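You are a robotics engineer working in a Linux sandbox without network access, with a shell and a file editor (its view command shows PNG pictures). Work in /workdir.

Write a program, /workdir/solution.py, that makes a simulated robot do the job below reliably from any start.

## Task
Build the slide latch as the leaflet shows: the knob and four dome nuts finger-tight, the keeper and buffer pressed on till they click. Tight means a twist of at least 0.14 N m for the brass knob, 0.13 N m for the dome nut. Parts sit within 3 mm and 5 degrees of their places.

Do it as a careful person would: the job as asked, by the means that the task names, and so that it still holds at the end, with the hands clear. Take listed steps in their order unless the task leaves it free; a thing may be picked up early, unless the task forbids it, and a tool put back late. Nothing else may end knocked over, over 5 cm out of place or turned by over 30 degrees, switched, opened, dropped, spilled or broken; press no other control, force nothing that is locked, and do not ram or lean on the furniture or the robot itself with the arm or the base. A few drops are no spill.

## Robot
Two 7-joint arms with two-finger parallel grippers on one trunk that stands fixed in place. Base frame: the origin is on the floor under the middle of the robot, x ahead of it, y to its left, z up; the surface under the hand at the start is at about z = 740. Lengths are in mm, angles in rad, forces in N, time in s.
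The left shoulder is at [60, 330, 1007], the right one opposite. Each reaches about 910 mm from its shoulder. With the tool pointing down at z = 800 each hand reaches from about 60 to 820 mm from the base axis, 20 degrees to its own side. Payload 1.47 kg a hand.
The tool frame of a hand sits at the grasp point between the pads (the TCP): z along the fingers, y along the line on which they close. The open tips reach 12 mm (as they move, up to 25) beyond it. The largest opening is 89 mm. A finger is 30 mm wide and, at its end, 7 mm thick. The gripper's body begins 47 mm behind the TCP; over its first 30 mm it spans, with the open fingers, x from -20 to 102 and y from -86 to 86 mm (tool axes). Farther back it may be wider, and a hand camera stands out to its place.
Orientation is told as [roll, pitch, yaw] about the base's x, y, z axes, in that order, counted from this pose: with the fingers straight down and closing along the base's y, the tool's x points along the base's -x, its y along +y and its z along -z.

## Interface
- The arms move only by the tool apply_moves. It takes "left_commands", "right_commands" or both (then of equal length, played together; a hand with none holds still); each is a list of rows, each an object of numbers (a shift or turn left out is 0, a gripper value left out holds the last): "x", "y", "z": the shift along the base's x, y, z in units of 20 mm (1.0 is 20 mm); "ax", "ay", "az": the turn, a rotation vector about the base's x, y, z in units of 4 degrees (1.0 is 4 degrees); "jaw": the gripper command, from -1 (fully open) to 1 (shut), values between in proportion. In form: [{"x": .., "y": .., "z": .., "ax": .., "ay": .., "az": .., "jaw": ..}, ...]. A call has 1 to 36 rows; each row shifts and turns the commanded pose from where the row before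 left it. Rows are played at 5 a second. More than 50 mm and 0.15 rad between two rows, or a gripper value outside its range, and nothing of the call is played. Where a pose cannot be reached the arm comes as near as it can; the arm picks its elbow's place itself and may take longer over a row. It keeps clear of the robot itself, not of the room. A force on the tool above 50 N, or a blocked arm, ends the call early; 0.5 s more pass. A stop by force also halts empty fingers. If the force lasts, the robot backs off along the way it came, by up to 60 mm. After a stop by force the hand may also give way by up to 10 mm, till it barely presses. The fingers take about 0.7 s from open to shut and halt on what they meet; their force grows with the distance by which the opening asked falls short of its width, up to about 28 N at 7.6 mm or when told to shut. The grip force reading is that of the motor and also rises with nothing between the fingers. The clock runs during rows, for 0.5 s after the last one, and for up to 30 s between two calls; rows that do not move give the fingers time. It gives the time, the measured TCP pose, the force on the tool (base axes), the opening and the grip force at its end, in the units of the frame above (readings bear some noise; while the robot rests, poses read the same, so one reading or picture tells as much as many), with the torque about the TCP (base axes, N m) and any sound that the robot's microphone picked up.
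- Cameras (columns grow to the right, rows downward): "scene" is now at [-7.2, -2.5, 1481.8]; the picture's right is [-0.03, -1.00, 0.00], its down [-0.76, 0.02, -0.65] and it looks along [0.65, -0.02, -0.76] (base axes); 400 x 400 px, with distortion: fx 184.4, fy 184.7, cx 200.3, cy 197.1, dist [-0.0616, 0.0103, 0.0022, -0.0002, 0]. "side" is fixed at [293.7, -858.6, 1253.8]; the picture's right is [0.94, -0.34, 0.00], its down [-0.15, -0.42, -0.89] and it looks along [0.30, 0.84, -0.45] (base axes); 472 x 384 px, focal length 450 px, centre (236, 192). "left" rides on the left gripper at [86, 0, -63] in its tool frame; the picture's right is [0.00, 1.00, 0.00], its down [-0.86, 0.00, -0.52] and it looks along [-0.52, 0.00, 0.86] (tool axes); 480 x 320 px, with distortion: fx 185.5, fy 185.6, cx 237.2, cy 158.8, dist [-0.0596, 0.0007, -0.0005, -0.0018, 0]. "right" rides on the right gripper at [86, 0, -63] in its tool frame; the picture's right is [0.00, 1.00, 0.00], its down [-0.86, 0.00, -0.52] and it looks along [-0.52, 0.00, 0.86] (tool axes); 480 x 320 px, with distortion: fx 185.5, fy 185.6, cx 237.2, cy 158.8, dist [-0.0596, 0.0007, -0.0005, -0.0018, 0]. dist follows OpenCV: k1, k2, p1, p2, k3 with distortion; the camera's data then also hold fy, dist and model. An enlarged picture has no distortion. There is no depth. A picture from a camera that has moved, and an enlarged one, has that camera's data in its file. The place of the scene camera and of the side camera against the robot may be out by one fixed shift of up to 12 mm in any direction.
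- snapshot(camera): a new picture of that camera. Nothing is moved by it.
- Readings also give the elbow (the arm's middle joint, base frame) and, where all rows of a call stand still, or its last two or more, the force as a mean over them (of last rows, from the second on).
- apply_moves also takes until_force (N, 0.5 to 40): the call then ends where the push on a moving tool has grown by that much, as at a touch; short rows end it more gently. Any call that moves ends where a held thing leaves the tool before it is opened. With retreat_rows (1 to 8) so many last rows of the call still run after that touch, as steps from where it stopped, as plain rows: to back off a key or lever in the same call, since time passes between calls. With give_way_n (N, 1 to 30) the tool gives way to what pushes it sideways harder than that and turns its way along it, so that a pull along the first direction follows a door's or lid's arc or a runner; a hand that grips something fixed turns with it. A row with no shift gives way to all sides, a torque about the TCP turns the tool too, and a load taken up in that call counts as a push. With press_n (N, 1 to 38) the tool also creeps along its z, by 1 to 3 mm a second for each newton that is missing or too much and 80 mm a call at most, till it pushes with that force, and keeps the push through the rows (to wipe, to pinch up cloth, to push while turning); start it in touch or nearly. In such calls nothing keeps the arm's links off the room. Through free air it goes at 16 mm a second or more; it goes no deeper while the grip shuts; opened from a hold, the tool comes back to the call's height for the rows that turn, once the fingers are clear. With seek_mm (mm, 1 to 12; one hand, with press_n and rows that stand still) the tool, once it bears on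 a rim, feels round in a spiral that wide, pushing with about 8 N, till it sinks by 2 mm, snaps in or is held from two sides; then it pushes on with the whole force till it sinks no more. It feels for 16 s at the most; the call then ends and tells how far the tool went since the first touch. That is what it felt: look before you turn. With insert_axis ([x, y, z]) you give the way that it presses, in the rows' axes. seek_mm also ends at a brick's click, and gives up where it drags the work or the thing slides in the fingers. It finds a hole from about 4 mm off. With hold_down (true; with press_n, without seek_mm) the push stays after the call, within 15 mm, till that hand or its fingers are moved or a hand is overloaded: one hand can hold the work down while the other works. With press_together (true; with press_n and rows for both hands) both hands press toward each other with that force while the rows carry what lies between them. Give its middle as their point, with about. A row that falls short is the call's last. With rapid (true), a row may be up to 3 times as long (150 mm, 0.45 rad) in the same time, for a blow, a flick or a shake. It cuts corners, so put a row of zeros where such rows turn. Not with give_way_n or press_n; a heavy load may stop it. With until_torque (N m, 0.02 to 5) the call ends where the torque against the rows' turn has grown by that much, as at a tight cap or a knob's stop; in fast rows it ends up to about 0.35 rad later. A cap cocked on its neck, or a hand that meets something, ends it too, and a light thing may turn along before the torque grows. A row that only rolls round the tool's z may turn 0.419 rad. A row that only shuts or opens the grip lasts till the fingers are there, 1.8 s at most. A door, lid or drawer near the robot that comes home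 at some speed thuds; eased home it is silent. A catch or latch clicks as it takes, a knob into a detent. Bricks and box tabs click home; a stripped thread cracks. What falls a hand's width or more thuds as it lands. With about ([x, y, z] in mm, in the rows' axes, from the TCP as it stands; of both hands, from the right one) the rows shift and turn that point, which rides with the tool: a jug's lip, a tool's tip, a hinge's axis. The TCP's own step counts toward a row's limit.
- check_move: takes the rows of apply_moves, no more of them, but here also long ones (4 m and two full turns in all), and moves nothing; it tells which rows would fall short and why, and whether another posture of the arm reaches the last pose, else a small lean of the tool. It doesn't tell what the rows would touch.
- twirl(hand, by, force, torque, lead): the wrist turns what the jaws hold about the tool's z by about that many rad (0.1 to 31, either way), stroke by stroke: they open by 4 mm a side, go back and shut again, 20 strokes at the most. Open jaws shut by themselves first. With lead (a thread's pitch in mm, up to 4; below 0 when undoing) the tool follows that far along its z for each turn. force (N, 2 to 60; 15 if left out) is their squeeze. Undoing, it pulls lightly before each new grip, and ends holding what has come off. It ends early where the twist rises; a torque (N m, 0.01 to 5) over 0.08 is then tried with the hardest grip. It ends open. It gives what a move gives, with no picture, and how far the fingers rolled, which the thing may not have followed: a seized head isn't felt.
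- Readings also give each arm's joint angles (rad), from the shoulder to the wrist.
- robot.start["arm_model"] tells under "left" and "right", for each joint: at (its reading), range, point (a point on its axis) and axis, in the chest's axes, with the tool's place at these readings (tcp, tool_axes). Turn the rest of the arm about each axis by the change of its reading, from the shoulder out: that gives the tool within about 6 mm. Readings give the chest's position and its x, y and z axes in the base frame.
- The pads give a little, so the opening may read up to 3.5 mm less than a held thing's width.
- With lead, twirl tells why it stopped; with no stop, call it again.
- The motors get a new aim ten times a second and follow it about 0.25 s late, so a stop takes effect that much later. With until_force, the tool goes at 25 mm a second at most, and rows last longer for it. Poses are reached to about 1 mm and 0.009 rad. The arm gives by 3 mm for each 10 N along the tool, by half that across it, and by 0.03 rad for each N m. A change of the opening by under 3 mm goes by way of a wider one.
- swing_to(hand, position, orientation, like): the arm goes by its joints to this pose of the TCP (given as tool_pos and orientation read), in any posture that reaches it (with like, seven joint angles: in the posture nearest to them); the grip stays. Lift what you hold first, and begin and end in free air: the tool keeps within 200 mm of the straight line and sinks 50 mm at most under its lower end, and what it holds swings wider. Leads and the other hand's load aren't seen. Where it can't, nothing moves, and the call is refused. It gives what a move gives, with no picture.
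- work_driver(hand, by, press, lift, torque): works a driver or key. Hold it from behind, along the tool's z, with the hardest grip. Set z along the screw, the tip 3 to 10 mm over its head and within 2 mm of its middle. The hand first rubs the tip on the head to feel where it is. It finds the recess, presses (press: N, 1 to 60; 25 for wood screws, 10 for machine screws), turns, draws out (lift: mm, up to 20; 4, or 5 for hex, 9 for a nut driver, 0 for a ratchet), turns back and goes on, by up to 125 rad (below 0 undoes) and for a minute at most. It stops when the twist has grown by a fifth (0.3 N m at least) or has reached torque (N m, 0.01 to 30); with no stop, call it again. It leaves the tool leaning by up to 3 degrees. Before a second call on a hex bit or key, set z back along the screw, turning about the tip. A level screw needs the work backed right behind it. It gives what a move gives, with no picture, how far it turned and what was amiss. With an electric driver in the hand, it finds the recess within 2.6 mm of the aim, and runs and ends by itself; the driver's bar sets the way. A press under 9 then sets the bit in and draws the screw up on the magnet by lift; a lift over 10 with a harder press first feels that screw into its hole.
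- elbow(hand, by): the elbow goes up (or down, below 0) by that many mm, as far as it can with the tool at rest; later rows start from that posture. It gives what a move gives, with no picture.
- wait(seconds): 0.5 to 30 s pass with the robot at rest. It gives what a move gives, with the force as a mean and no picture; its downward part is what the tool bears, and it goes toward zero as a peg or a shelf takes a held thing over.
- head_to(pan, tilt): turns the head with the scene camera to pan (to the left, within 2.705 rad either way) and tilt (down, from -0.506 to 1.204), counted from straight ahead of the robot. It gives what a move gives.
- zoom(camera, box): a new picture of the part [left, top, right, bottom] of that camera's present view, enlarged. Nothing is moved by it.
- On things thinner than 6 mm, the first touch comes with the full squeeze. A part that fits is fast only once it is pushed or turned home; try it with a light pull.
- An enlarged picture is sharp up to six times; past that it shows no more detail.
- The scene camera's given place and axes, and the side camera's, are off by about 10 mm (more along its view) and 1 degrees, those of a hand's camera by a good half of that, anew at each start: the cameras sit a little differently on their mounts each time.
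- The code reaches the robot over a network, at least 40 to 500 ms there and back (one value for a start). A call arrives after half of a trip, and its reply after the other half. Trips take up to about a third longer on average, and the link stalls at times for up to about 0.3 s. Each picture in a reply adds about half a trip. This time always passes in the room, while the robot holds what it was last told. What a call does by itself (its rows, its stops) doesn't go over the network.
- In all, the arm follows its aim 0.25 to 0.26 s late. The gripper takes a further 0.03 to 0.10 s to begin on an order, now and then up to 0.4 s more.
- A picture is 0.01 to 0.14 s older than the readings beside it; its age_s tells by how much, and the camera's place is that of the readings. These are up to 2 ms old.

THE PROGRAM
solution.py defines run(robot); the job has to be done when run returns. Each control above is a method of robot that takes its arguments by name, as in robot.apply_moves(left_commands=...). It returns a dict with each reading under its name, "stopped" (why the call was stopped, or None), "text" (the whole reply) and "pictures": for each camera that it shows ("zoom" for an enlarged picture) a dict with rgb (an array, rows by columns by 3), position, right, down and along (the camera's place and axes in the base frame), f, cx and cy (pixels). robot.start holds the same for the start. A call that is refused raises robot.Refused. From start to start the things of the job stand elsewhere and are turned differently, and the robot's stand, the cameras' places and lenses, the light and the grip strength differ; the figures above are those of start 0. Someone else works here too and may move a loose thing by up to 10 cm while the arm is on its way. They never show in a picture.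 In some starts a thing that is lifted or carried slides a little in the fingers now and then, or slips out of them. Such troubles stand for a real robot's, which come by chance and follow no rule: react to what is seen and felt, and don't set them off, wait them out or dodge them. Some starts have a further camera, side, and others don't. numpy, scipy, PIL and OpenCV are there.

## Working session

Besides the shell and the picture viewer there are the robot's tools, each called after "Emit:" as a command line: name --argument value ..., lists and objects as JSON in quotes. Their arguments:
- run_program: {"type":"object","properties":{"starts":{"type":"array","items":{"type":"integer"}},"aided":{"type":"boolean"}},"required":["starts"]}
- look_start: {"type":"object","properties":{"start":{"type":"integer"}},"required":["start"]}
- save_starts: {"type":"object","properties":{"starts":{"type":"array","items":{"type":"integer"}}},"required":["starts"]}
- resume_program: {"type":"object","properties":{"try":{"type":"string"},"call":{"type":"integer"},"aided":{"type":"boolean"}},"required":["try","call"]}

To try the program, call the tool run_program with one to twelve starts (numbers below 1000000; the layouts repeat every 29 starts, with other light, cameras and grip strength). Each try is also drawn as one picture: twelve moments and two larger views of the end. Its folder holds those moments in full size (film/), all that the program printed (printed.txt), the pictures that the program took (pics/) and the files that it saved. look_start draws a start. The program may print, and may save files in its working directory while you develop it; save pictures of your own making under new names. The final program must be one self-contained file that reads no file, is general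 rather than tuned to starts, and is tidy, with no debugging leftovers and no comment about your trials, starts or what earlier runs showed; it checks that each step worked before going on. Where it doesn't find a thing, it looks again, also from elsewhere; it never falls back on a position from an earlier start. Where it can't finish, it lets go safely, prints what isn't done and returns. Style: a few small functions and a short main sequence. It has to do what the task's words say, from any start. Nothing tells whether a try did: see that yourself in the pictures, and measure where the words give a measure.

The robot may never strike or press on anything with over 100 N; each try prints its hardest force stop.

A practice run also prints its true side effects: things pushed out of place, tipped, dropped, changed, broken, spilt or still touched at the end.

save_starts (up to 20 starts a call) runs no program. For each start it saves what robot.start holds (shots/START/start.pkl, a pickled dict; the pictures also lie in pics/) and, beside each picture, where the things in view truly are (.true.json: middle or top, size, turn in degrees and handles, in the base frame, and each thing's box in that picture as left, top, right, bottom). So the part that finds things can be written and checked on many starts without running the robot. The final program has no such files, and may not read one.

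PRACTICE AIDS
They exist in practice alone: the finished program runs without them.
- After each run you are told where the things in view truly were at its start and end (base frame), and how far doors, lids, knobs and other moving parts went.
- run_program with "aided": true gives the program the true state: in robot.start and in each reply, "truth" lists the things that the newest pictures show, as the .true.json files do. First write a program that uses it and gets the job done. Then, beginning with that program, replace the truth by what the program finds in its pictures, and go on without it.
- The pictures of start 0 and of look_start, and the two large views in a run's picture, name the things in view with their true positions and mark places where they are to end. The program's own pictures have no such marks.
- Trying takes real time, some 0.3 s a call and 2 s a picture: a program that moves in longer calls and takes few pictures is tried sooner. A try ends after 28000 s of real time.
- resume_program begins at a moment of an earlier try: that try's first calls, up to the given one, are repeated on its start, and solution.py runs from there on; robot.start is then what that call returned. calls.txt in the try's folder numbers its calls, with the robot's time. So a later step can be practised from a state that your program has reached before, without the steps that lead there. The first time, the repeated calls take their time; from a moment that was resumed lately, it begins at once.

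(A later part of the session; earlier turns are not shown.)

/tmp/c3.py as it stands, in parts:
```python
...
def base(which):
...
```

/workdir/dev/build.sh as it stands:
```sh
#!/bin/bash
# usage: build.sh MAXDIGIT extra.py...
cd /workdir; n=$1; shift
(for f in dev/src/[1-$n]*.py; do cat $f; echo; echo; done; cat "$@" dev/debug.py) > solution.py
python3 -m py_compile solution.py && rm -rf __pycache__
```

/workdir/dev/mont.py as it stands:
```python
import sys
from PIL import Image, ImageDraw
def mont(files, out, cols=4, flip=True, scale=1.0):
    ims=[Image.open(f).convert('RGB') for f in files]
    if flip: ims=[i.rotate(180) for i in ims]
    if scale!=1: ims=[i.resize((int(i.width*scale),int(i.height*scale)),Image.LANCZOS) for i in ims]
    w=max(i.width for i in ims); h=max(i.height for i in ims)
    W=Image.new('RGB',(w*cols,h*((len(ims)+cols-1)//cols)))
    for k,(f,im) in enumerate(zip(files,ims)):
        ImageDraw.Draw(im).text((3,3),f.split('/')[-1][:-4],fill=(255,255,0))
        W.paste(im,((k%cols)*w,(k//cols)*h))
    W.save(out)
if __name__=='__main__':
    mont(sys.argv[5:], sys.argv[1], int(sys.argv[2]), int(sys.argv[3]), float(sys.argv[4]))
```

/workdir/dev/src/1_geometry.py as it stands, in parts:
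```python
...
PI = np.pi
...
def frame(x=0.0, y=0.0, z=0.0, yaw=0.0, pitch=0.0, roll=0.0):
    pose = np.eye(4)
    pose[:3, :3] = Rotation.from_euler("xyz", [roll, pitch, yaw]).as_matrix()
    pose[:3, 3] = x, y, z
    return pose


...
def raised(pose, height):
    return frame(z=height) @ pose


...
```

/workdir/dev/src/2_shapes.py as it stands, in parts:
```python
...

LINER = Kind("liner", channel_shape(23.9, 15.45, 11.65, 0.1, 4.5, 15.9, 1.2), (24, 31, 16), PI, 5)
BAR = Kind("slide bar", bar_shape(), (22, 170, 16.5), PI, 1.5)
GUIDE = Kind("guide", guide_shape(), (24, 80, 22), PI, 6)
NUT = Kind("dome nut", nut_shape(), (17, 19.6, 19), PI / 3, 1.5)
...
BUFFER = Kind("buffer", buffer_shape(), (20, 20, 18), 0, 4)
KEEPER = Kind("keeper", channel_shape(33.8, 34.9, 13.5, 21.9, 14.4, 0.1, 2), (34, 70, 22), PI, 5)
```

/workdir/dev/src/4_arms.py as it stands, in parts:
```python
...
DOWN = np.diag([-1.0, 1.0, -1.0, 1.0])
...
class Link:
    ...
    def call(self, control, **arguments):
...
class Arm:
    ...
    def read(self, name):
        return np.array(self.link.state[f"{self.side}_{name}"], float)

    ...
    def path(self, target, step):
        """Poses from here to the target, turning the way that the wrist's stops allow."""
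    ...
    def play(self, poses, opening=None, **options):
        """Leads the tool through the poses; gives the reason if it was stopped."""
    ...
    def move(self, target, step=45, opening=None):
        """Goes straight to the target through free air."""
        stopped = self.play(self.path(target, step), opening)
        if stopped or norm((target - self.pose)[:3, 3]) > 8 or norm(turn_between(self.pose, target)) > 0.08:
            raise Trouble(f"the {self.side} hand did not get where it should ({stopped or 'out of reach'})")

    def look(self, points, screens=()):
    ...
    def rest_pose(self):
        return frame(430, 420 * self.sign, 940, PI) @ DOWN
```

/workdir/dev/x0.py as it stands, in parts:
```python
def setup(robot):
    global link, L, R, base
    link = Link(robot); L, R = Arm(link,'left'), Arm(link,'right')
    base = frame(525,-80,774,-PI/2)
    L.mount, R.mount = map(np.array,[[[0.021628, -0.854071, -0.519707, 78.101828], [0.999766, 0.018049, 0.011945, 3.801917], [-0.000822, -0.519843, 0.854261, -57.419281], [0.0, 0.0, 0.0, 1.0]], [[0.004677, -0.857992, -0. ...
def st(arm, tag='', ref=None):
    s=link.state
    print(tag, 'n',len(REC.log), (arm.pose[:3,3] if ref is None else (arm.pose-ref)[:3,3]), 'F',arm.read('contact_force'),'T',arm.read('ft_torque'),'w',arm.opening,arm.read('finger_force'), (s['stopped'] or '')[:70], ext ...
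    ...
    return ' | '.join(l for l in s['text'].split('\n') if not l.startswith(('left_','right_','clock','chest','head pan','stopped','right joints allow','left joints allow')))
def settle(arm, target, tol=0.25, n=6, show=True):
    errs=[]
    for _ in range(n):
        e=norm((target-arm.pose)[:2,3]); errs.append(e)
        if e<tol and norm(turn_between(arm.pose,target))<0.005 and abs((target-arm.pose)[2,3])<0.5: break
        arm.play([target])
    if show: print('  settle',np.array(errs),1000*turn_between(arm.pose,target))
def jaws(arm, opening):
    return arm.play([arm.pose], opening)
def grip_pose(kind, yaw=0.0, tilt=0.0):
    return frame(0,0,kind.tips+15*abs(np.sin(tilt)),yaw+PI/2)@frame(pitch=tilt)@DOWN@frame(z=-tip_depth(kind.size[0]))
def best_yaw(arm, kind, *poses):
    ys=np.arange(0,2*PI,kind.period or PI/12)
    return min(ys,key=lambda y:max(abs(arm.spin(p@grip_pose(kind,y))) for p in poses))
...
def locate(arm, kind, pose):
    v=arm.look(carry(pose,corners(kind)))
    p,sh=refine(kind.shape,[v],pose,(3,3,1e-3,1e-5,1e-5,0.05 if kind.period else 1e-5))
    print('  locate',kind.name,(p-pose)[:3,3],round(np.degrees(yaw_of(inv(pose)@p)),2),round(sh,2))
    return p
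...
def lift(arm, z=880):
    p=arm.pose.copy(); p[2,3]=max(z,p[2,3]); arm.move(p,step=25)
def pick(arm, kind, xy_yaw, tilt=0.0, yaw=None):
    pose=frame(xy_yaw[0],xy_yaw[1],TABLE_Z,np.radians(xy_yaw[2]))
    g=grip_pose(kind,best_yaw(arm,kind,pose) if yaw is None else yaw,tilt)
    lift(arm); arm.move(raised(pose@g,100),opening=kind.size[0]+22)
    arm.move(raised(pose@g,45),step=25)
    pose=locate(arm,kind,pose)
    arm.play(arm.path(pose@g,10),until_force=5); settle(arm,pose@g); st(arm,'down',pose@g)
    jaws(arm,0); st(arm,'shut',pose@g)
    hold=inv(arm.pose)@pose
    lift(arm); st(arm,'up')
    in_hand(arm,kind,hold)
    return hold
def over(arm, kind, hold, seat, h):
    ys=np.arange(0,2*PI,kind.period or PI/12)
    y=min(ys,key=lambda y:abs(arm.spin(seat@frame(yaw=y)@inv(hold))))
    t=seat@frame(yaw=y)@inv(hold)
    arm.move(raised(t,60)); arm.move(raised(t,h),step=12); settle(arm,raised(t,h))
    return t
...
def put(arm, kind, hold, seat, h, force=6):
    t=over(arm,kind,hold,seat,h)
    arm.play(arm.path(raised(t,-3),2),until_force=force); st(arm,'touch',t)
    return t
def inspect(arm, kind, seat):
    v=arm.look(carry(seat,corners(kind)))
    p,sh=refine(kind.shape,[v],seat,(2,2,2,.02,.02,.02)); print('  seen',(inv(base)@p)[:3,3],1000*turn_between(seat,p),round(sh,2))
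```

Emit:
resume_program --try "011_start3" --call 85

```text
start 3: the program ran to its end; ended at 223 s after 83 calls; force stops 0; side effects: none; picture: runs/012_start3/film.png
truly, at the start (base frame, mm): nylon liner middle [283.0, -10.0, 748.0], turned -103.0 degrees; bolt guide middle [502.0, 120.0, 751.0], turned -165.0 degrees; nylon liner middle [373.0, -33.0, 748.0], turned 70.0 degrees; bolt guide middle [605.0, 89.0, 751.0], turned -12.0 degrees; slide bar middle [332.0, -175.0, 748.0], turned -98.0 degrees; brass knob middle [495.0, -291.0, 760.0], turned 24.0 degrees; dome nut middle [623.0, -8.0, 749.0], turned -162.0 degrees; dome nut middle [264.0, -271.0, 749.0], turned -40.0 degrees; dome nut middle [619.0, -283.0, 749.0], turned -44.0 degrees; dome nut middle [427.0, -124.0, 749.0], turned 176.0 degrees; brass keeper middle [411.0, 58.0, 751.0], turned 132.0 degrees; rubber buffer middle [439.0, -199.0, 749.0], turned -105.0 degrees; cracked wheel middle [445.0, 330.0, 751.0], turned -90.0 degrees; axle nut middle [520.0, 441.0, 826.0], turned -90.0 degrees; cheek plate middle [520.0, 473.0, 818.0], turned -90.0 degrees; axle nut middle [520.0, 505.0, 826.0], turned -90.0 degrees
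truly, at the end (base frame, mm): nylon liner middle [283.0, -10.0, 748.0], turned -103.0 degrees; bolt guide middle [542.0, 189.0, 751.0], turned -164.0 degrees; nylon liner middle [525.0, -126.0, 780.0], turned 90.0 degrees; bolt guide middle [526.0, -35.0, 808.0], turned 90.0 degrees; slide bar middle [525.0, -79.0, 785.0], turned -90.0 degrees; brass knob middle [495.0, -291.0, 760.0], turned 24.0 degrees; dome nut middle [623.0, -8.0, 749.0], turned -162.0 degrees; dome nut middle [264.0, -271.0, 749.0], turned -40.0 degrees; dome nut middle [619.0, -283.0, 749.0], turned -44.0 degrees; dome nut middle [427.0, -124.0, 749.0], turned 176.0 degrees; brass keeper middle [411.0, 58.0, 751.0], turned 132.0 degrees; rubber buffer middle [439.0, -199.0, 749.0], turned -105.0 degrees; cheek plate middle [520.0, 473.0, 818.0], turned -90.0 degrees; new wheel middle [520.0, 505.0, 794.0], turned -90.0 degrees; combination spanner middle [360.0, 495.0, 757.0], turned -90.0 degrees; cracked wheel middle [445.0, 330.0, 751.0], turned -90.0 degrees
  locate slide bar [-0.34 -0.37 -0.  ] 0.02 0.85
  settle [2.12 1.33 0.69 1.13 0.52 0.69] [ 2.97 -0.42  0.01]
down n 11 [-0.46 -0.33  0.2 ] F [-0.1 -0.4  0.4] T [ 0.02  0.   -0.04] w 43.8 0.2  
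shut n 12 [-0.86 -0.13  0.3 ] F [-0.8  0.1  0.8] T [0.02 0.07 0.02] w 21.9 23.9  
up n 13 [ 330.8 -175.7  881.4] F [-0.3  0.4 -3.3] T [-0.01 -0.02  0.01] w 21.9 23.3  
  in hand [-0.13 -0.54 -0.56] [ 3.9  -3.5  -1.64] 0.8
  settle [2.32 0.35 0.85 0.47 0.92 0.55] [-0.01  2.   -7.81]
touch n 23 [0.24 1.35 0.3 ] F [-0.4  0.9 -2.8] T [-0.01  0.01  0.01] w 21.9 23.5 stopped in row 10 (right hand): the force on the tool changed by as mu 
open n 24 [0.34 1.35 0.5 ] F [ 0.7 -0.7  0.5] T [ 0.03 -0.01  0.02] w 33.5 0.0  
  seen [-0.25  0.19  0.54] [-9.31 -4.4   2.48] 0.66
  locate guide [-0.58  0.   -0.  ] 0.55 0.12
  settle [1.82 0.99 0.91 0.86 0.51 0.82] [-0.  -0.   1.2]
down n 39 [ 0.68 -0.5   0.29] F [0.5 0.9 0.1] T [-0.02  0.    0.  ] w 45.6 0.0  
shut n 40 [ 0.68 -0.5   0.39] F [-0.1  0.1  0.9] T [ 0.01  0.02 -0.01] w 0.3 19.3  
up n 41 [501.2 119.7 880.4] F [ 0.6 -0.3  0.4] T [-0.03 -0.02 -0.02] w 0.3 19.2  
  in hand [-0.25 -0.12  0.27] [ 0.12 -1.02  2.79] 0.12
  settle [1.67 1.15 0.42 0.37 0.74 1.92] [ 0.   3.  -1.6]
touch n 51 [ 1.44 -0.22  6.9 ] F [-0.5  0.5  0.9] T [ 0.01  0.04 -0.03] w 0.3 19.4 stopped in row 11 (left hand): the force on the tool changed by as muc 
open n 52 [ 1.34 -0.22  6.8 ] F [-0.6 -0.3  0.2] T [ 0.01  0.   -0.02] w 36.2 0.0  
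  seen [44.82 -0.49  0.24] [-2.23  1.04  4.35] 0.24
  locate guide [-0.15  0.23 -0.  ] 0.8 0.84
  settle [1.14 0.7  0.42 0.77 0.75 0.23] [-0.98 -4.9   3.32]
down n 66 [0.15 0.07 0.09] F [-0.8  0.9 -0.4] T [0.   0.01 0.05] w 46.2 0.0  
shut n 67 [ 0.15 -0.13 -0.11] F [ 0.4 -0.3  0. ] T [ 0.08 -0.04 -0.05] w 23.6 23.8  
up n 68 [604.8  89.4 881.1] F [ 0.1 -0.7 -2.2] T [-0.03 -0.02 -0.04] w 23.6 23.9  
  in hand [ 0.34  0.59 -1.1 ] [1.08 4.45 3.28] 0.92
  settle [0.11 0.82 0.62 0.3  0.44 0.25] [ 4.   -0.01 -2.73]
touch n 78 [ 0.3  -0.17 22.9 ] F [ 0.7 -0.1 -2.8] T [ 0.   -0.01 -0.01] w 23.6 23.8 stopped in row 3 (left hand): the force on the tool changed by as much 
open n 79 [ 0.5  -0.17 23.2 ] F [-0.7  0.2 -0.8] T [0.   0.03 0.  ] w 36.3 0.0  
  seen [-44.17  -0.1    0.53] [ 1.36  1.04 11.32] 0.3
calls 83 pictures 9 real s 117
```

```bash
cd /workdir && ls runs/012_start3/pics/*zoom.png | tail -9; python3 dev/mont.py /tmp/m.png 3 1 1 $(ls runs/012_start3/pics/*zoom.png | tail -9 | sed -n '2p;3p;9p')
```

```text
runs/012_start3/pics/112_zoom.png
runs/012_start3/pics/124_zoom.png
runs/012_start3/pics/137_zoom.png
runs/012_start3/pics/144_zoom.png
runs/012_start3/pics/155_zoom.png
runs/012_start3/pics/169_zoom.png
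runs/012_start3/pics/174_zoom.png
runs/012_start3/pics/185_zoom.png
runs/012_start3/pics/198_zoom.png
```

View /tmp/m.png

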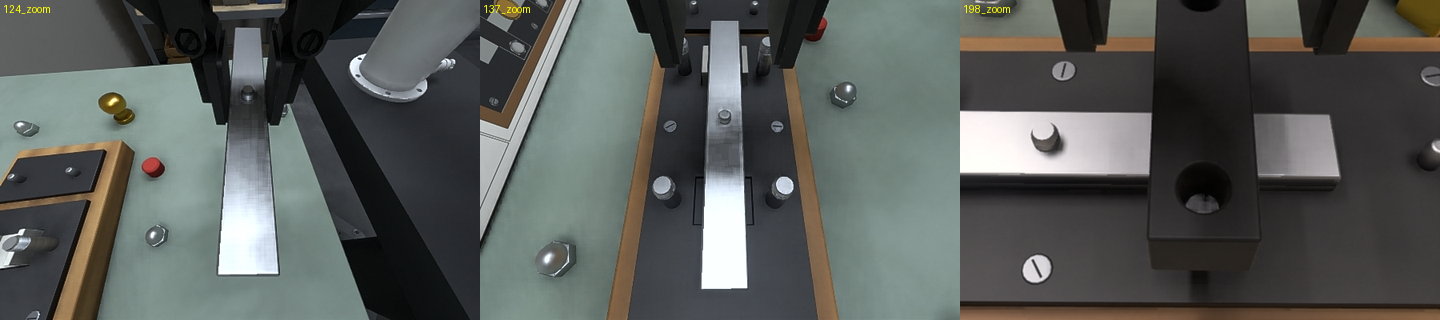

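View /workdir/runs/012_start3/film.png

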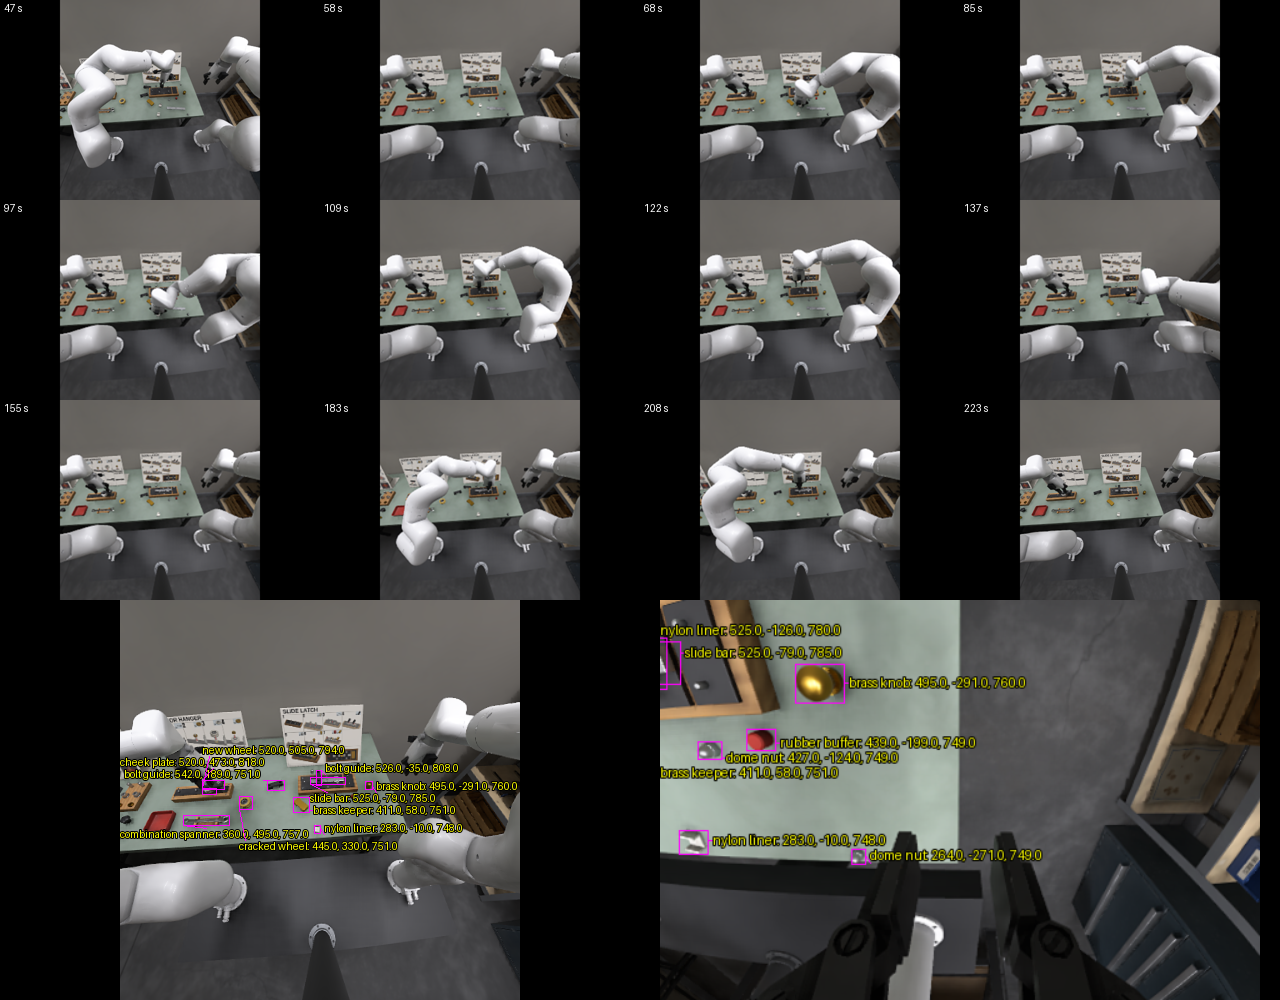

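```bash
cd /workdir && diff <(head -85 runs/011_start3/calls.txt) <(head -85 runs/012_start3/calls.txt) | head -20; sed -n '24,30p;84,88p' runs/012_start3/calls.txt; cat runs/011_start3/printed.txt | head -8 | cut -c1-200
```

```text
27,52c27,52
< 27 56.3 s swing_to
< 28 57.1 s apply_moves
< 29 60.4 s apply_moves
< 30 62.4 s apply_moves
< 31 62.5 s zoom
< 32 65.0 s apply_moves
< 33 65.9 s apply_moves
< 34 66.8 s apply_moves
< 35 67.6 s apply_moves
< 36 68.5 s apply_moves
< 37 69.3 s apply_moves
< 38 70.2 s apply_moves
< 39 72.0 s apply_moves
< 40 73.6 s apply_moves
< 41 73.8 s zoom
< 42 75.5 s apply_moves
< 43 77.2 s apply_moves
< 44 78.0 s apply_moves
< 45 79.0 s apply_moves
24 46.1 s zoom
25 50.6 s apply_moves
26 52.4 s swing_to
27 56.2 s swing_to
28 57.8 s apply_moves
29 61.0 s apply_moves
30 63.0 s apply_moves
84 119.5 s zoom
85 120.7 s apply_moves
86 121.5 s apply_moves
87 124.5 s apply_moves
88 125.7 s apply_moves
[-0.24 -0.27  0.01  2.4  -0.    1.01 -0.24] [430.1 420.1 939.9] [-0.    0.    3.14] 
[-0.24 -0.27  0.01  2.4   0.    1.01 -0.23] [ 430.1 -419.   940.1] [ 0.   -0.    3.14] 
  locate liner [ 0.21 -0.29 -0.  ] -0.01 0.98
  settle [2.65 0.52 1.2  0.61 0.61 1.03] [-3.25 -3.07  1.36]
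down n 13 [ 0.09 -0.71 -0.01] F [-0.3 -0.2 -0.3] T [ 0.02  0.   -0.01] w 46.0 0.1  right joints allow a turn about the tool's z of: [1.92, -4.887]
shut n 14 [-0.61  0.49 -0.01] F [-0.3  0.2  0.4] T [ 0.01 -0.01 -0.01] w 23.9 24.2  right joints allow a turn about the tool's z of: [1.92, -4.887]
up n 15 [373.  -33.3 879.1] F [ 0.4 -0.2 -0.6] T [-0.01  0.   -0.03] w 23.9 24.2  right joints allow a turn about the tool's z of: [1.92, -4.014]
  in hand [-0.12  2.07 -1.21] [1.98 0.69 4.27] 0.94
```

```bash
cd /workdir && python3 - <<'EOF'
p='dev/src/2_shapes.py'; s=open(p).read()
s=s.replace("0.1, 4.5, 15.9, 1.2)","0.1, 5, 15.9, 1.2)")
open(p,'w').write(s)
EOF
cat >> dev/x0.py <<'EOF'
NAMES={'liner':'nylon liner','slide bar':'slide bar','guide':'bolt guide','dome nut':'dome nut','knob':'brass knob','buffer':'rubber buffer','keeper':'brass keeper'}
def truth(kind):
    r=link.call('snapshot',camera='scene')
    return [(t['centre'][0],t['centre'][1],t['turn_deg']+(90 if kind is BAR else 0)) if 'turn_deg' in t else t for t in r['truth'] if t['name']==NAMES[kind.name] and t['centre'][2]<765]
def rel(arm,t,tag): st(arm,tag,t)
def seek(arm, t, mm=3, n=10):
    c=link.state['clock']
    arm.play([arm.pose],press_n=n,seek_mm=mm,insert_axis=[0,0,-1]); st(arm,'seek %.1fs'%(link.state['clock']-c),t); print('    ',link.state['stopped'])
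def insert(arm, kind, hold, seat, h):
    t=put(arm,kind,hold,seat,h)
    for k in range(3):
        if (arm.pose-t)[2,3]<1.3: break
        seek(arm,t)
    return t
EOF
python3 -c "
import json,glob
print(json.load(open(glob.glob('/workdir/shots/3/pics/*scene*.true.json')[0]))['things'][0])"
```

```text
{'name': 'nylon liner', 'centre': [283.0, -10.0, 748.0], 'size': [24.0, 31.0, 16.0], 'yaw': -103.0, 'tilt': 0, 'foot_top_z': [740.0, 756.0], 'box': [194, 225, 200, 233]}
```

```bash
cd /workdir && sed -i "s/t\['turn_deg'\]+(90 if kind is BAR else 0)) if 'turn_deg' in t else t for/t['yaw']+(90 if kind is BAR else 0)) for/" dev/x0.py && cat > dev/x1.py <<'EOF'
def run(robot):
    setup(robot)
    R.move(R.rest_pose())
    for xy in truth(LINER):
        hold=pick(R,LINER,xy); seat=base@frame(-45,1.5,-2)
        t=insert(R,LINER,hold,seat,6)
        jaws(R,36); R.move(raised(R.pose,45),step=15); inspect(R,LINER,seat); lift(R)
    hold=pick(R,BAR,(332,-175,-98+90))
    seat=base@frame(0,0,3,PI/2)
    t=insert(R,BAR,hold,seat,16)
    jaws(R,34); R.move(raised(R.pose,70),step=15); lift(R); R.move(R.rest_pose())
    for u in (45,-45):
        L.move(L.rest_pose()); xy=truth(GUIDE)[0]
        L.move(frame(xy[0],xy[1],880,PI)@DOWN); xy=min(truth(GUIDE),key=lambda p:np.hypot(p[0]-xy[0],p[1]-xy[1]))
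        hold=pick(L,GUIDE,xy)
        seat=base@frame(u,0,0)
        t=insert(L,GUIDE,hold,seat,34)
        jaws(L,36); st(L,'open',t); L.move(raised(L.pose,45),step=15); inspect(L,GUIDE,seat); lift(L)
    L.move(L.rest_pose())
EOF
dev/build.sh 5 dev/x0.py dev/x1.py
```

```text
(no output)
```

Emit:
resume_program --try "011_start3" --call 85 --aided true

```text
start 3: the program ran to its end; ended at 255 s after 83 calls; force stops 0; side effects: none; picture: runs/013_start3/film.png
truly, at the start (base frame, mm): nylon liner middle [283.0, -10.0, 748.0], turned -103.0 degrees; bolt guide middle [502.0, 120.0, 751.0], turned -165.0 degrees; nylon liner middle [373.0, -33.0, 748.0], turned 70.0 degrees; bolt guide middle [605.0, 89.0, 751.0], turned -12.0 degrees; slide bar middle [332.0, -175.0, 748.0], turned -98.0 degrees; brass knob middle [495.0, -291.0, 760.0], turned 24.0 degrees; dome nut middle [623.0, -8.0, 749.0], turned -162.0 degrees; dome nut middle [264.0, -271.0, 749.0], turned -40.0 degrees; dome nut middle [619.0, -283.0, 749.0], turned -44.0 degrees; dome nut middle [427.0, -124.0, 749.0], turned 176.0 degrees; brass keeper middle [411.0, 58.0, 751.0], turned 132.0 degrees; rubber buffer middle [439.0, -199.0, 749.0], turned -105.0 degrees; cracked wheel middle [445.0, 330.0, 751.0], turned -90.0 degrees; axle nut middle [520.0, 441.0, 826.0], turned -90.0 degrees; cheek plate middle [520.0, 473.0, 818.0], turned -90.0 degrees; axle nut middle [520.0, 505.0, 826.0], turned -90.0 degrees
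truly, at the end (base frame, mm): nylon liner middle [524.0, -35.0, 780.0], turned -90.0 degrees; bolt guide middle [542.0, 189.0, 751.0], turned -164.0 degrees; nylon liner middle [526.0, -124.0, 780.0], turned 90.0 degrees; bolt guide middle [605.0, 89.0, 751.0], turned -12.0 degrees; slide bar middle [525.0, -79.0, 785.0], turned -90.0 degrees; brass knob middle [495.0, -291.0, 760.0], turned 24.0 degrees; dome nut middle [264.0, -271.0, 749.0], turned -40.0 degrees; dome nut middle [427.0, -124.0, 749.0], turned 176.0 degrees; brass keeper middle [411.0, 58.0, 751.0], turned 132.0 degrees; rubber buffer middle [439.0, -199.0, 749.0], turned -105.0 degrees; leaflet middle [769.0, -78.0, 873.0], turned -89.0 degrees
57 -6.9   4.49] 0.92
  locate slide bar [-0.41 -0.52 -0.  ] 0.04 0.78
  settle [0.68 0.83 1.23 0.83 0.81 0.83] [5.23 1.28 4.26]
down n 35 [-0.69 -0.38  0.2 ] F [-0.2 -0.9 -0.4] T [-0.01  0.02  0.02] w 44.6 0.1  
shut n 36 [-0.59 -0.58  0.2 ] F [-0.8 -0.4  0.6] T [ 0.05 -0.03  0.  ] w 22.0 23.5  
up n 37 [ 330.5 -175.6  881.1] F [-0.8  0.5 -3.5] T [0.02 0.01 0.01] w 22.0 23.9  
  in hand [ 0.05 -0.04 -1.84] [-6.46  2.33  4.46] 0.87
  settle [3.12 0.25 0.34 0.62 0.31 1.41] [-1.95 -7.01 -4.04]
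touch n 47 [ 0.2   0.65 -0.2 ] F [-0.8  1.   2.7] T [ 0.01 -0.02  0.01] w 22.0 24.0  
  locate guide [0.08 0.4  0.  ] 0.06 0.16
  settle [0.84 0.3  0.24 0.3  0.21 1.01] [-4.64  1.86 -0.37]
down n 66 [-0.08  0.6  -0.51] F [ 1.  -0.7  0.9] T [-0.02  0.01  0.01] w 45.9 0.2  
shut n 67 [-0.08  0.5  -0.41] F [-0.4  0.2  0.1] T [-0.03  0.02 -0.02] w 0.0 18.5  
up n 68 [504.4 121.1 879.9] F [ 0.8  0.2 -0.6] T [-0.02 -0.03 -0.02] w 0.0 17.9  
  in hand [ 0.27 -0.3  -0.36] [0.47 1.34 1.93] 0.18
  settle [1.33 0.89 0.78 0.11 0.61 0.61] [ 3.   -1.    3.96]
touch n 78 [ 0.2  -1.15  7.5 ] F [-0.7  0.3 -0.3] T [ 0.02 -0.01 -0.01] w 0.0 18.5 stopped in row 16 (left hand): the force on the tool changed by as muc 
seek 9.5s n 79 [-7.6  -0.45  7.6 ] F [ 5.4 -6.7  5. ] T [-0.14 -0.08  0.08] w 0.0 18.3  the left tool went since the first touch: [-8.1, 0.9, 0.1]
     None
seek 8.2s n 80 [-1.9  -3.95  7.5 ] F [-1.2 -0.6  1.8] T [0.   0.06 0.01] w 0.0 19.2 stopped in row 1 (left hand): it sank and bears again, or is held from the left tool went since the first touch: [5.8, -3.7, -0.1]
     stopped in row 1 (left hand): it sank and bears again, or is held from two sides; the commanded pose is now the measured one
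seek 7.9s n 81 [-4.5   2.95  7.6 ] F [-4.6 -1.7  9.4] T [-0.08  0.22  0.02] w 0.0 17.7  the left tool went since the first touch: [-3.1, 6.7, 0.0]
     None
open n 82 [-4.1   3.85  7.4 ] F [ 0.5  0.4 -0.1] T [ 0.   -0.02 -0.03] w 35.8 0.1  
Traceback (most recent call last):
  File "solution.py", line 708, in run
    _run(rec)
    ~~~~^^^^^
  File "solution.py", line 674, in run
    jaws(L,36); st(L,'open',t); L.move(raised(L.pose,45),step=15); inspect(L,GUIDE,seat); lift(L)
                                ~~~~~~^^^^^^^^^^^^^^^^^^^^^^^^^^^
  File "solution.py", line 474, in move
    raise Trouble(f"the {self.side} hand did not get where it should ({stopped or 'out of reach'})")
<run_path>.Trouble: the left hand did not get where it should (out of reach)
calls 83 pictures 7 real s 171
```

```bash
cd /workdir && python3 - <<'EOF'
p='dev/x0.py'; s=open(p).read()
s=s.replace("""    pose=locate(arm,kind,pose)
""","""    now=min(truth(kind),key=lambda p:np.hypot(p[0]-xy_yaw[0],p[1]-xy_yaw[1]))
    if np.hypot(now[0]-xy_yaw[0],now[1]-xy_yaw[1])>1.5: print('moved'); return pick(arm,kind,now,tilt,yaw)
    pose=locate(arm,kind,pose)
""")
s=s.replace("""    r=link.call('snapshot',camera='scene')
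""","""    r=dict(truth=sum((link.call('snapshot',camera=c)['truth'] for c in cams),[]))
""").replace("def truth(kind):","def truth(kind,cams=('scene',)):").replace("now=min(truth(kind),","now=min(truth(kind,(arm.side,)),")
s=s.replace("show=True","show=False").replace("; st(arm,'down',pose@g)","").replace("; st(arm,'up')","")
open(p,'w').write(s)
p='dev/src/4_arms.py'; s=open(p).read()
s=s.replace("""        stopped = self.play(self.path(target, step), opening)
""","""        stopped = self.play(self.path(target, step), opening)
        if not stopped and norm((target - self.pose)[:3, 3]) > 4:
            stopped = self.play(self.path(target, step))
""")
open(p,'w').write(s)
EOF
cat > dev/x1.py <<'EOF'
def run(robot):
    setup(robot)
    for u in (45,-45):
        L.move(L.rest_pose()); xy=truth(GUIDE)[0]
        hold=pick(L,GUIDE,xy)
        seat=base@frame(u,0,0)
        t=insert(L,GUIDE,hold,seat,34)
        jaws(L,36); st(L,'open',t); L.move(raised(L.pose,45),step=15); inspect(L,GUIDE,seat); lift(L)
    L.move(L.rest_pose())
EOF
dev/build.sh 5 dev/x0.py dev/x1.py; sed -n '130,140p' runs/013_start3/calls.txt; head -12 runs/013_start3/printed.txt | cut -c1-220
```

```text
130 182.7 s apply_moves
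131 183.6 s apply_moves
132 186.3 s apply_moves
133 187.8 s apply_moves
134 189.4 s apply_moves
135 190.4 s apply_moves
136 193.4 s apply_moves
137 194.3 s apply_moves
138 194.5 s snapshot
139 196.6 s apply_moves
140 196.7 s snapshot
  locate liner [ 0.5  -0.61 -0.  ] -0.01 0.97
  settle [2.71 0.15] [-0.45 -1.95 -0.51]
down n 8 [-0.1   0.11 -0.01] F [-0.3  0.2 -0.5] T [0.02 0.   0.  ] w 45.8 0.1  
shut n 9 [-0.1   0.01 -0.11] F [-0.5 -0.3  0.9] T [-0.01  0.01 -0.02] w 23.9 24.0  
up n 10 [282.8 -10.9 880.3] F [-0.6 -0.1  0.8] T [-0.02 -0.01  0.01] w 23.9 23.5  
  in hand [ 0.47 -0.86 -0.89] [-3.81  2.02  6.71] 0.94
  settle [2.58 0.89 0.37 0.9  0.23 0.24] [-0.    0.   -1.09]
touch n 19 [-0.2   0.81  2.  ] F [-0.6 -0.6  0.1] T [ 0.   -0.01 -0.01] w 23.9 23.9 stopped in row 4 (right hand): the force on the tool changed by as muc 
seek 8.9s n 20 [-0.7   1.01 -0.1 ] F [0.1 0.  1.7] T [-0.01 -0.01  0.05] w 23.9 23.6 stopped in row 1 (right hand): it sank and bears again, or is held fro the right tool went since the first touch: [-0.5, 0.1, -1.9]
     stopped in row 1 (right hand): it sank and bears again, or is held from two sides; the commanded pose is now the measured one
  seen [-45.45   0.24  -2.61] [ 4.57 -6.9   4.49] 0.92
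  locate slide bar [-0.41 -0.52 -0.  ] 0.04 0.78
```

Emit:
resume_program --try "013_start3" --call 136 --aided true

```text
start 3: the program ran to its end; ended at 351 s after 76 calls; force stops 0; side effects: none; picture: runs/014_start3/film.png
truly, at the start (base frame, mm): nylon liner middle [283.0, -10.0, 748.0], turned -103.0 degrees; bolt guide middle [502.0, 120.0, 751.0], turned -165.0 degrees; nylon liner middle [373.0, -33.0, 748.0], turned 70.0 degrees; bolt guide middle [605.0, 89.0, 751.0], turned -12.0 degrees; slide bar middle [332.0, -175.0, 748.0], turned -98.0 degrees; brass knob middle [495.0, -291.0, 760.0], turned 24.0 degrees; dome nut middle [623.0, -8.0, 749.0], turned -162.0 degrees; dome nut middle [264.0, -271.0, 749.0], turned -40.0 degrees; dome nut middle [619.0, -283.0, 749.0], turned -44.0 degrees; dome nut middle [427.0, -124.0, 749.0], turned 176.0 degrees; brass keeper middle [411.0, 58.0, 751.0], turned 132.0 degrees; rubber buffer middle [439.0, -199.0, 749.0], turned -105.0 degrees; cracked wheel middle [445.0, 330.0, 751.0], turned -90.0 degrees; axle nut middle [520.0, 441.0, 826.0], turned -90.0 degrees; cheek plate middle [520.0, 473.0, 818.0], turned -90.0 degrees; axle nut middle [520.0, 505.0, 826.0], turned -90.0 degrees
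truly, at the end (base frame, mm): nylon liner middle [525.0, -35.0, 780.0], turned -90.0 degrees; bolt guide middle [525.0, -125.0, 786.0], turned -90.0 degrees; nylon liner middle [525.0, -126.0, 780.0], turned 90.0 degrees; bolt guide middle [525.0, -35.0, 786.0], turned 90.0 degrees; slide bar middle [526.0, -81.0, 785.0], turned -90.0 degrees; brass knob middle [495.0, -291.0, 760.0], turned 24.0 degrees; dome nut middle [623.0, -8.0, 749.0], turned -162.0 degrees; dome nut middle [264.0, -271.0, 749.0], turned -40.0 degrees; dome nut middle [427.0, -124.0, 749.0], turned 176.0 degrees; brass keeper middle [411.0, 58.0, 751.0], turned 132.0 degrees; rubber buffer middle [439.0, -199.0, 749.0], turned -105.0 degrees; cheek plate middle [520.0, 473.0, 818.0], turned -90.0 degrees; new wheel middle [520.0, 505.0, 794.0], turned -90.0 degrees; cracked wheel middle [445.0, 330.0, 751.0], turned -90.0 degrees; combination spanner middle [360.0, 495.0, 757.0], turned -90.0 degrees; hanger strap middle [520.0, 557.0, 801.0], turned -90.0 degrees
9  0.34 22.7 ] F [-0.5 -1.  -1.4] T [ 0.01  0.06 -0.02] w 23.7 24.4 stopped in row 9 (left hand): the force on the tool changed by as much 
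seek 18.4s n 35 [-0.01 -0.16  6.7 ] F [-0.8  0.5  7.8] T [-0.07  0.    0.12] w 23.7 24.1  the left tool went since the first touch: [-0.1, 0.2, -0.1]
     None
seek 6.3s n 36 [-1.01 -0.26  6.6 ] F [ 0.6 -0.4 -1.7] T [-0.05  0.02  0.  ] w 23.7 23.2 stopped in row 1 (left hand): it sank and bears again, or is held from the left tool went since the first touch: [-1.0, -0.2, 0.2]
     stopped in row 1 (left hand): it sank and bears again, or is held from two sides; the commanded pose is now the measured one
seek 12.0s n 37 [-1.01 -0.46  6.6 ] F [ 0.2 -0.9 -0.9] T [-0.02  0.05 -0.02] w 23.7 24.1 stopped in row 1 (left hand): it sank and bears again, or is held from the left tool went since the first touch: [-0.1, -0.1, 0.1]
     stopped in row 1 (left hand): it sank and bears again, or is held from two sides; the commanded pose is now the measured one
open n 38 [-0.91 -0.56  6.8 ] F [ 0.  -0.3 -0.9] T [ 0.02 -0.04  0.04] w 36.3 0.0  
  seen [45.   -0.32  0.58] [-0.82 -4.74  1.95] 0.75
  locate guide [-0.01  0.35 -0.  ] 0.81 0.81
shut n 56 [ 0.01  0.45 -0.01] F [ 0.5  0.4 -0.2] T [-0.05  0.    0.  ] w 24.0 23.9  
  in hand [ 0.18 -0.15 -1.24] [ 3.67  3.68 10.58] 0.92
touch n 68 [-0.86 -0.02  7.1 ] F [-1.8  0.2 -2.5] T [-0.03  0.02 -0.01] w 24.0 24.2 stopped in row 16 (left hand): the force on the tool changed by as muc 
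seek 17.3s n 69 [-0.76  0.98  6.8 ] F [-6.6 -6.8  6.6] T [0.05 0.1  0.  ] w 24.0 23.7  the left tool went since the first touch: [0.1, 0.9, -0.1]
     None
seek 7.3s n 70 [-2.46  0.58  7.4 ] F [-0.4 -0.1 -1.8] T [-0.04 -0.02  0.02] w 24.0 23.8 stopped in row 1 (left hand): it sank and bears again, or is held from the left tool went since the first touch: [-1.7, -0.3, 0.4]
     stopped in row 1 (left hand): it sank and bears again, or is held from two sides; the commanded pose is now the measured one
seek 12.1s n 71 [-2.36 -0.22  7.1 ] F [ 0.9 -0.5 -2.2] T [-0.03  0.    0.04] w 24.0 24.1 stopped in row 1 (left hand): it sank and bears again, or is held from the left tool went since the first touch: [-0.3, -0.4, 0.1]
     stopped in row 1 (left hand): it sank and bears again, or is held from two sides; the commanded pose is now the measured one
open n 72 [-2.36 -0.32  7.3 ] F [ 0.7 -0.9  0.3] T [-0.02  0.03 -0.01] w 35.5 0.1  
  seen [-44.73  -0.5   -0.35] [ 0.39 -8.74  8.46] 0.8
calls 76 pictures 6 real s 238
```

```bash
cd /workdir && sed -i 's/(24, 80, 22), PI, 6)/(24, 80, 22), PI, 15)/; s/(34, 70, 22), PI, 5)/(34, 70, 22), PI, 14.5)/' dev/src/2_shapes.py && cat > dev/x1.py <<'EOF'
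def run(robot):
    setup(robot)
    print([(t['name'],t['centre']) for t in link.call('snapshot',camera='scene')['truth'] if t['centre'][2]>770 and t['centre'][1]<100])
    hold=pick(R,NUT,(427,-124,176))
    seat=base@frame(45,-28,22.5)
    t=put(R,NUT,hold,seat,11,4)
    for k in range(3):
        c=link.state['clock']
        link.call('twirl',hand='right',by=6.28,force=15,torque=0.22,lead=1.5); st(R,'twirl %.1f'%(link.state['clock']-c),t); print(link.state['stopped'], R.read('orientation'))
        print([(t['name'],t['centre'],t['yaw'],t['tilt']) for t in link.call('snapshot',camera='right')['truth'] if t['centre'][2]>770 and t['name']=='dome nut'])
        if link.state['stopped']: break
    lift(R)
EOF
dev/build.sh 5 dev/x0.py dev/x1.py; tail -1 runs/014_start3/calls.txt
```

```text
212 350.8 s apply_moves
```

Emit:
resume_program --try "014_start3" --call 212 --aided true

```text
start 3: the program ran to its end; ended at 447 s after 28 calls; force stops 0; side effects: none; picture: runs/015_start3/film.png
truly, at the start (base frame, mm): nylon liner middle [283.0, -10.0, 748.0], turned -103.0 degrees; bolt guide middle [502.0, 120.0, 751.0], turned -165.0 degrees; nylon liner middle [373.0, -33.0, 748.0], turned 70.0 degrees; bolt guide middle [605.0, 89.0, 751.0], turned -12.0 degrees; slide bar middle [332.0, -175.0, 748.0], turned -98.0 degrees; brass knob middle [495.0, -291.0, 760.0], turned 24.0 degrees; dome nut middle [623.0, -8.0, 749.0], turned -162.0 degrees; dome nut middle [264.0, -271.0, 749.0], turned -40.0 degrees; dome nut middle [619.0, -283.0, 749.0], turned -44.0 degrees; dome nut middle [427.0, -124.0, 749.0], turned 176.0 degrees; brass keeper middle [411.0, 58.0, 751.0], turned 132.0 degrees; rubber buffer middle [439.0, -199.0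, 749.0], turned -105.0 degrees; cracked wheel middle [445.0, 330.0, 751.0], turned -90.0 degrees; axle nut middle [520.0, 441.0, 826.0], turned -90.0 degrees; cheek plate middle [520.0, 473.0, 818.0], turned -90.0 degrees; axle nut middle [520.0, 505.0, 826.0], turned -90.0 degrees
truly, at the end (base frame, mm): nylon liner middle [525.0, -35.0, 780.0], turned -90.0 degrees; bolt guide middle [525.0, -125.0, 786.0], turned -90.0 degrees; nylon liner middle [525.0, -126.0, 780.0], turned 90.0 degrees; bolt guide middle [525.0, -35.0, 786.0], turned 90.0 degrees; slide bar middle [526.0, -80.0, 785.0], turned -90.0 degrees; brass knob middle [495.0, -291.0, 760.0], turned 24.0 degrees; dome nut middle [623.0, -8.0, 749.0], turned -162.0 degrees; dome nut middle [264.0, -271.0, 749.0], turned -40.0 degrees; dome nut middle [619.0, -283.0, 749.0], turned -44.0 degrees; dome nut middle [497.0, -125.0, 809.0], turned 151.0 degrees; brass keeper middle [411.0, 58.0, 751.0], turned 132.0 degrees; rubber buffer middle [439.0, -199.0, 749.0], turned -105.0 degrees; axle nut middle [520.0, 441.0, 826.0], turned -90.0 degrees; cheek plate middle [520.0, 473.0, 818.0], turned -90.0 degrees; axle nut middle [520.0, 505.0, 826.0], turned -90.0 degrees; new wheel middle [520.0, 505.0, 794.0], turned -90.0 degrees
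[('nylon liner', [525.0, -35.0, 780.0]), ('bolt guide', [525.0, -125.0, 786.0]), ('nylon liner', [525.0, -126.0, 780.0]), ('bolt guide', [525.0, -35.0, 786.0]), ('slide bar', [526.0, -80.0, 785.0])]
  locate dome nut [ 0.16  0.12 -0.  ] -0.3 0.86
shut n 9 [-0.06  0.08 -0.3 ] F [ 0.   0.  -0.2] T [ 0.01 -0.02  0.01] w 16.8 24.0  
  in hand [ 0.    0.24 -0.57] [-2.46 -0.61  3.27] 0.33
touch n 21 [ 0.12 -0.3  10.2 ] F [ 1.6 -1.1 -0.2] T [0.05 0.   0.03] w 16.8 24.2 stopped in row 2 (right hand): the force on the tool changed by as muc 
twirl 26.9 n 22 [-0.18 -0.5   8.8 ] F [0.1 0.  0.1] T [-0.02  0.   -0.03] w 26.4 0.0  fingers rolled: 6.283 | strokes: 4
None [-0.   -0.01 -3.14]
[('dome nut', [497.0, -125.0, 812.0], 150.0, 0)]
twirl 27.2 n 24 [-0.48 -0.2   7.7 ] F [ 0.3 -0.2  0.6] T [0.02 0.01 0.01] w 26.4 0.1  fingers rolled: 6.283 | strokes: 4
None [-0.   -0.02 -3.14]
[('dome nut', [497.0, -125.0, 810.0], 151.0, 0)]
twirl 27.4 n 26 [ 0.02 -0.1   6.3 ] F [-0.6 -0.8  0.7] T [0.02 0.01 0.03] w 26.4 0.0  fingers rolled: 6.283 | strokes: 4
None [-0.01 -0.02 -3.13]
[('dome nut', [497.0, -125.0, 809.0], 151.0, 0)]
calls 28 pictures 2 real s 115
```

```bash
cd /workdir && cat >> dev/x0.py <<'EOF'
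def nuts(cam='right',name='dome nut'):
    return [(t['centre'],t['yaw'],t['tilt']) for t in link.call('snapshot',camera=cam)['truth'] if t['centre'][2]>770 and t['name']==name]
EOF
cat > dev/x1.py <<'EOF'
def run(robot):
    setup(robot)
    print(nuts())
    seat=base@frame(45,-28,23)
    g=grip_pose(NUT,best_yaw(R,NUT,seat)); t=seat@g
    R.move(raised(t,20),opening=27); R.move(raised(t,3),step=5); settle(R,raised(t,3))
    for k in range(3):
        c=link.state['clock']
        link.call('twirl',hand='right',by=9.4,force=15,torque=0.22,lead=1.5); st(R,'twirl %.1f'%(link.state['clock']-c),t); print(link.state['stopped'], R.read('orientation'),nuts())
        if link.state['stopped']: break
    lift(R)
    hold=pick(R,NUT,truth(NUT)[-1])
    seat=base@frame(45,28,23)
    t=over(R,NUT,hold,seat,14)
    for k in range(9):
        R.play([raised(R.pose,-1)]); st(R,'step',t)
        if R.read('contact_force')[2]>6: break
    print(nuts())
EOF
dev/build.sh 5 dev/x0.py dev/x1.py; tail -1 runs/015_start3/calls.txt
```

```text
240 447.0 s apply_moves
```

Emit:
resume_program --try "015_start3" --call 240 --aided true

```text
start 3: the program ran to its end; ended at 449 s after 48 calls; force stops 0; side effects: sl nut2 is still touched; picture: runs/016_start3/film.png
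truly, at the start (base frame, mm): nylon liner middle [283.0, -10.0, 748.0], turned -103.0 degrees; bolt guide middle [502.0, 120.0, 751.0], turned -165.0 degrees; nylon liner middle [373.0, -33.0, 748.0], turned 70.0 degrees; bolt guide middle [605.0, 89.0, 751.0], turned -12.0 degrees; slide bar middle [332.0, -175.0, 748.0], turned -98.0 degrees; brass knob middle [495.0, -291.0, 760.0], turned 24.0 degrees; dome nut middle [623.0, -8.0, 749.0], turned -162.0 degrees; dome nut middle [264.0, -271.0, 749.0], turned -40.0 degrees; dome nut middle [619.0, -283.0, 749.0], turned -44.0 degrees; dome nut middle [427.0, -124.0, 749.0], turned 176.0 degrees; brass keeper middle [411.0, 58.0, 751.0], turned 132.0 degrees; rubber buffer middle [439.0, -199.0, 749.0], turned -105.0 degrees; cracked wheel middle [445.0, 330.0, 751.0], turned -90.0 degrees; axle nut middle [520.0, 441.0, 826.0], turned -90.0 degrees; cheek plate middle [520.0, 473.0, 818.0], turned -90.0 degrees; axle nut middle [520.0, 505.0, 826.0], turned -90.0 degrees
truly, at the end (base frame, mm): nylon liner middle [525.0, -35.0, 780.0], turned -90.0 degrees; bolt guide middle [525.0, -125.0, 786.0], turned -90.0 degrees; nylon liner middle [525.0, -126.0, 780.0], turned 90.0 degrees; bolt guide middle [525.0, -35.0, 786.0], turned 90.0 degrees; slide bar middle [526.0, -80.0, 785.0], turned -90.0 degrees; brass knob middle [495.0, -291.0, 760.0], turned 24.0 degrees; dome nut middle [623.0, -8.0, 749.0], turned -162.0 degrees; dome nut middle [264.0, -271.0, 749.0], turned -40.0 degrees; dome nut middle [553.0, -125.0, 813.0], turned -30.0 degrees; dome nut middle [503.0, -68.0, 784.0], turned 93.0 degrees; brass keeper middle [411.0, 58.0, 751.0], turned 132.0 degrees; rubber buffer middle [439.0,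 -199.0, 749.0], turned -105.0 degrees; cheek plate middle [520.0, 473.0, 818.0], turned -90.0 degrees; new wheel middle [520.0, 505.0, 794.0], turned -90.0 degrees; cracked wheel middle [445.0, 330.0, 751.0], turned -90.0 degrees; combination spanner middle [360.0, 495.0, 757.0], turned -90.0 degrees
[([503.0, -68.0, 784.0], 93.0, 0)]
twirl 11.3 n 11 [-0.5  0.1  3.5] F [-0.6 -0.8  0.3] T [ 0.   -0.02 -0.01] w 17.0 0.1 the twist at the wrist rose to the torque asked for fingers rolled: 0.035 | strokes: 2
the twist at the wrist rose to the torque asked for [-0.    0.01  2.82] [([503.0, -68.0, 784.0], 93.0, 0)]
  locate dome nut [ 0.64 -0.    0.  ] 0.03 0.93
shut n 27 [-0.74 -0.3  -0.8 ] F [0.3 0.3 0.3] T [ 0.01 -0.03 -0.01] w 16.9 24.3  
  in hand [ 0.67 -0.37 -0.28] [ 2.44 -2.44  0.33] 0.72
step n 39 [-0.56  1.37 12.5 ] F [0.6 0.  0.3] T [ 0.04  0.   -0.02] w 16.9 23.9  
step n 40 [-0.76 -0.13 12.4 ] F [ 0.1  0.9 -0.2] T [-0.01  0.02  0.01] w 16.9 24.2  
step n 41 [-0.96 -0.03 11.  ] F [-0.5 -0.4 -0.7] T [-0.02  0.    0.02] w 16.9 24.0  
step n 42 [-0.76  0.17  9.5 ] F [ 0.2 -0.1 -0.9] T [0.   0.01 0.05] w 16.9 23.9  
step n 43 [0.24 0.57 8.4 ] F [0.5 0.1 0.1] T [0.03 0.03 0.02] w 16.9 24.1  
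step n 44 [0.14 0.57 8.5 ] F [-0.2  0.1 -0.4] T [0.02 0.03 0.  ] w 16.9 23.5  
step n 45 [-0.16  0.37  7.4 ] F [ 2.8  0.3 -0.9] T [-0.02 -0.01 -0.02] w 16.9 23.9  
step n 46 [-0.16  0.37  7.4 ] F [2.  1.  1.1] T [ 0.    0.01 -0.03] w 16.9 23.3  
step n 47 [-0.16  0.37  7.4 ] F [0.  0.2 5.2] T [-0.03  0.   -0.04] w 16.9 24.0  
[([553.0, -125.0, 813.0], -30.0, 0), ([503.0, -68.0, 784.0], 93.0, 0)]
calls 48 pictures 2 real s 80
```

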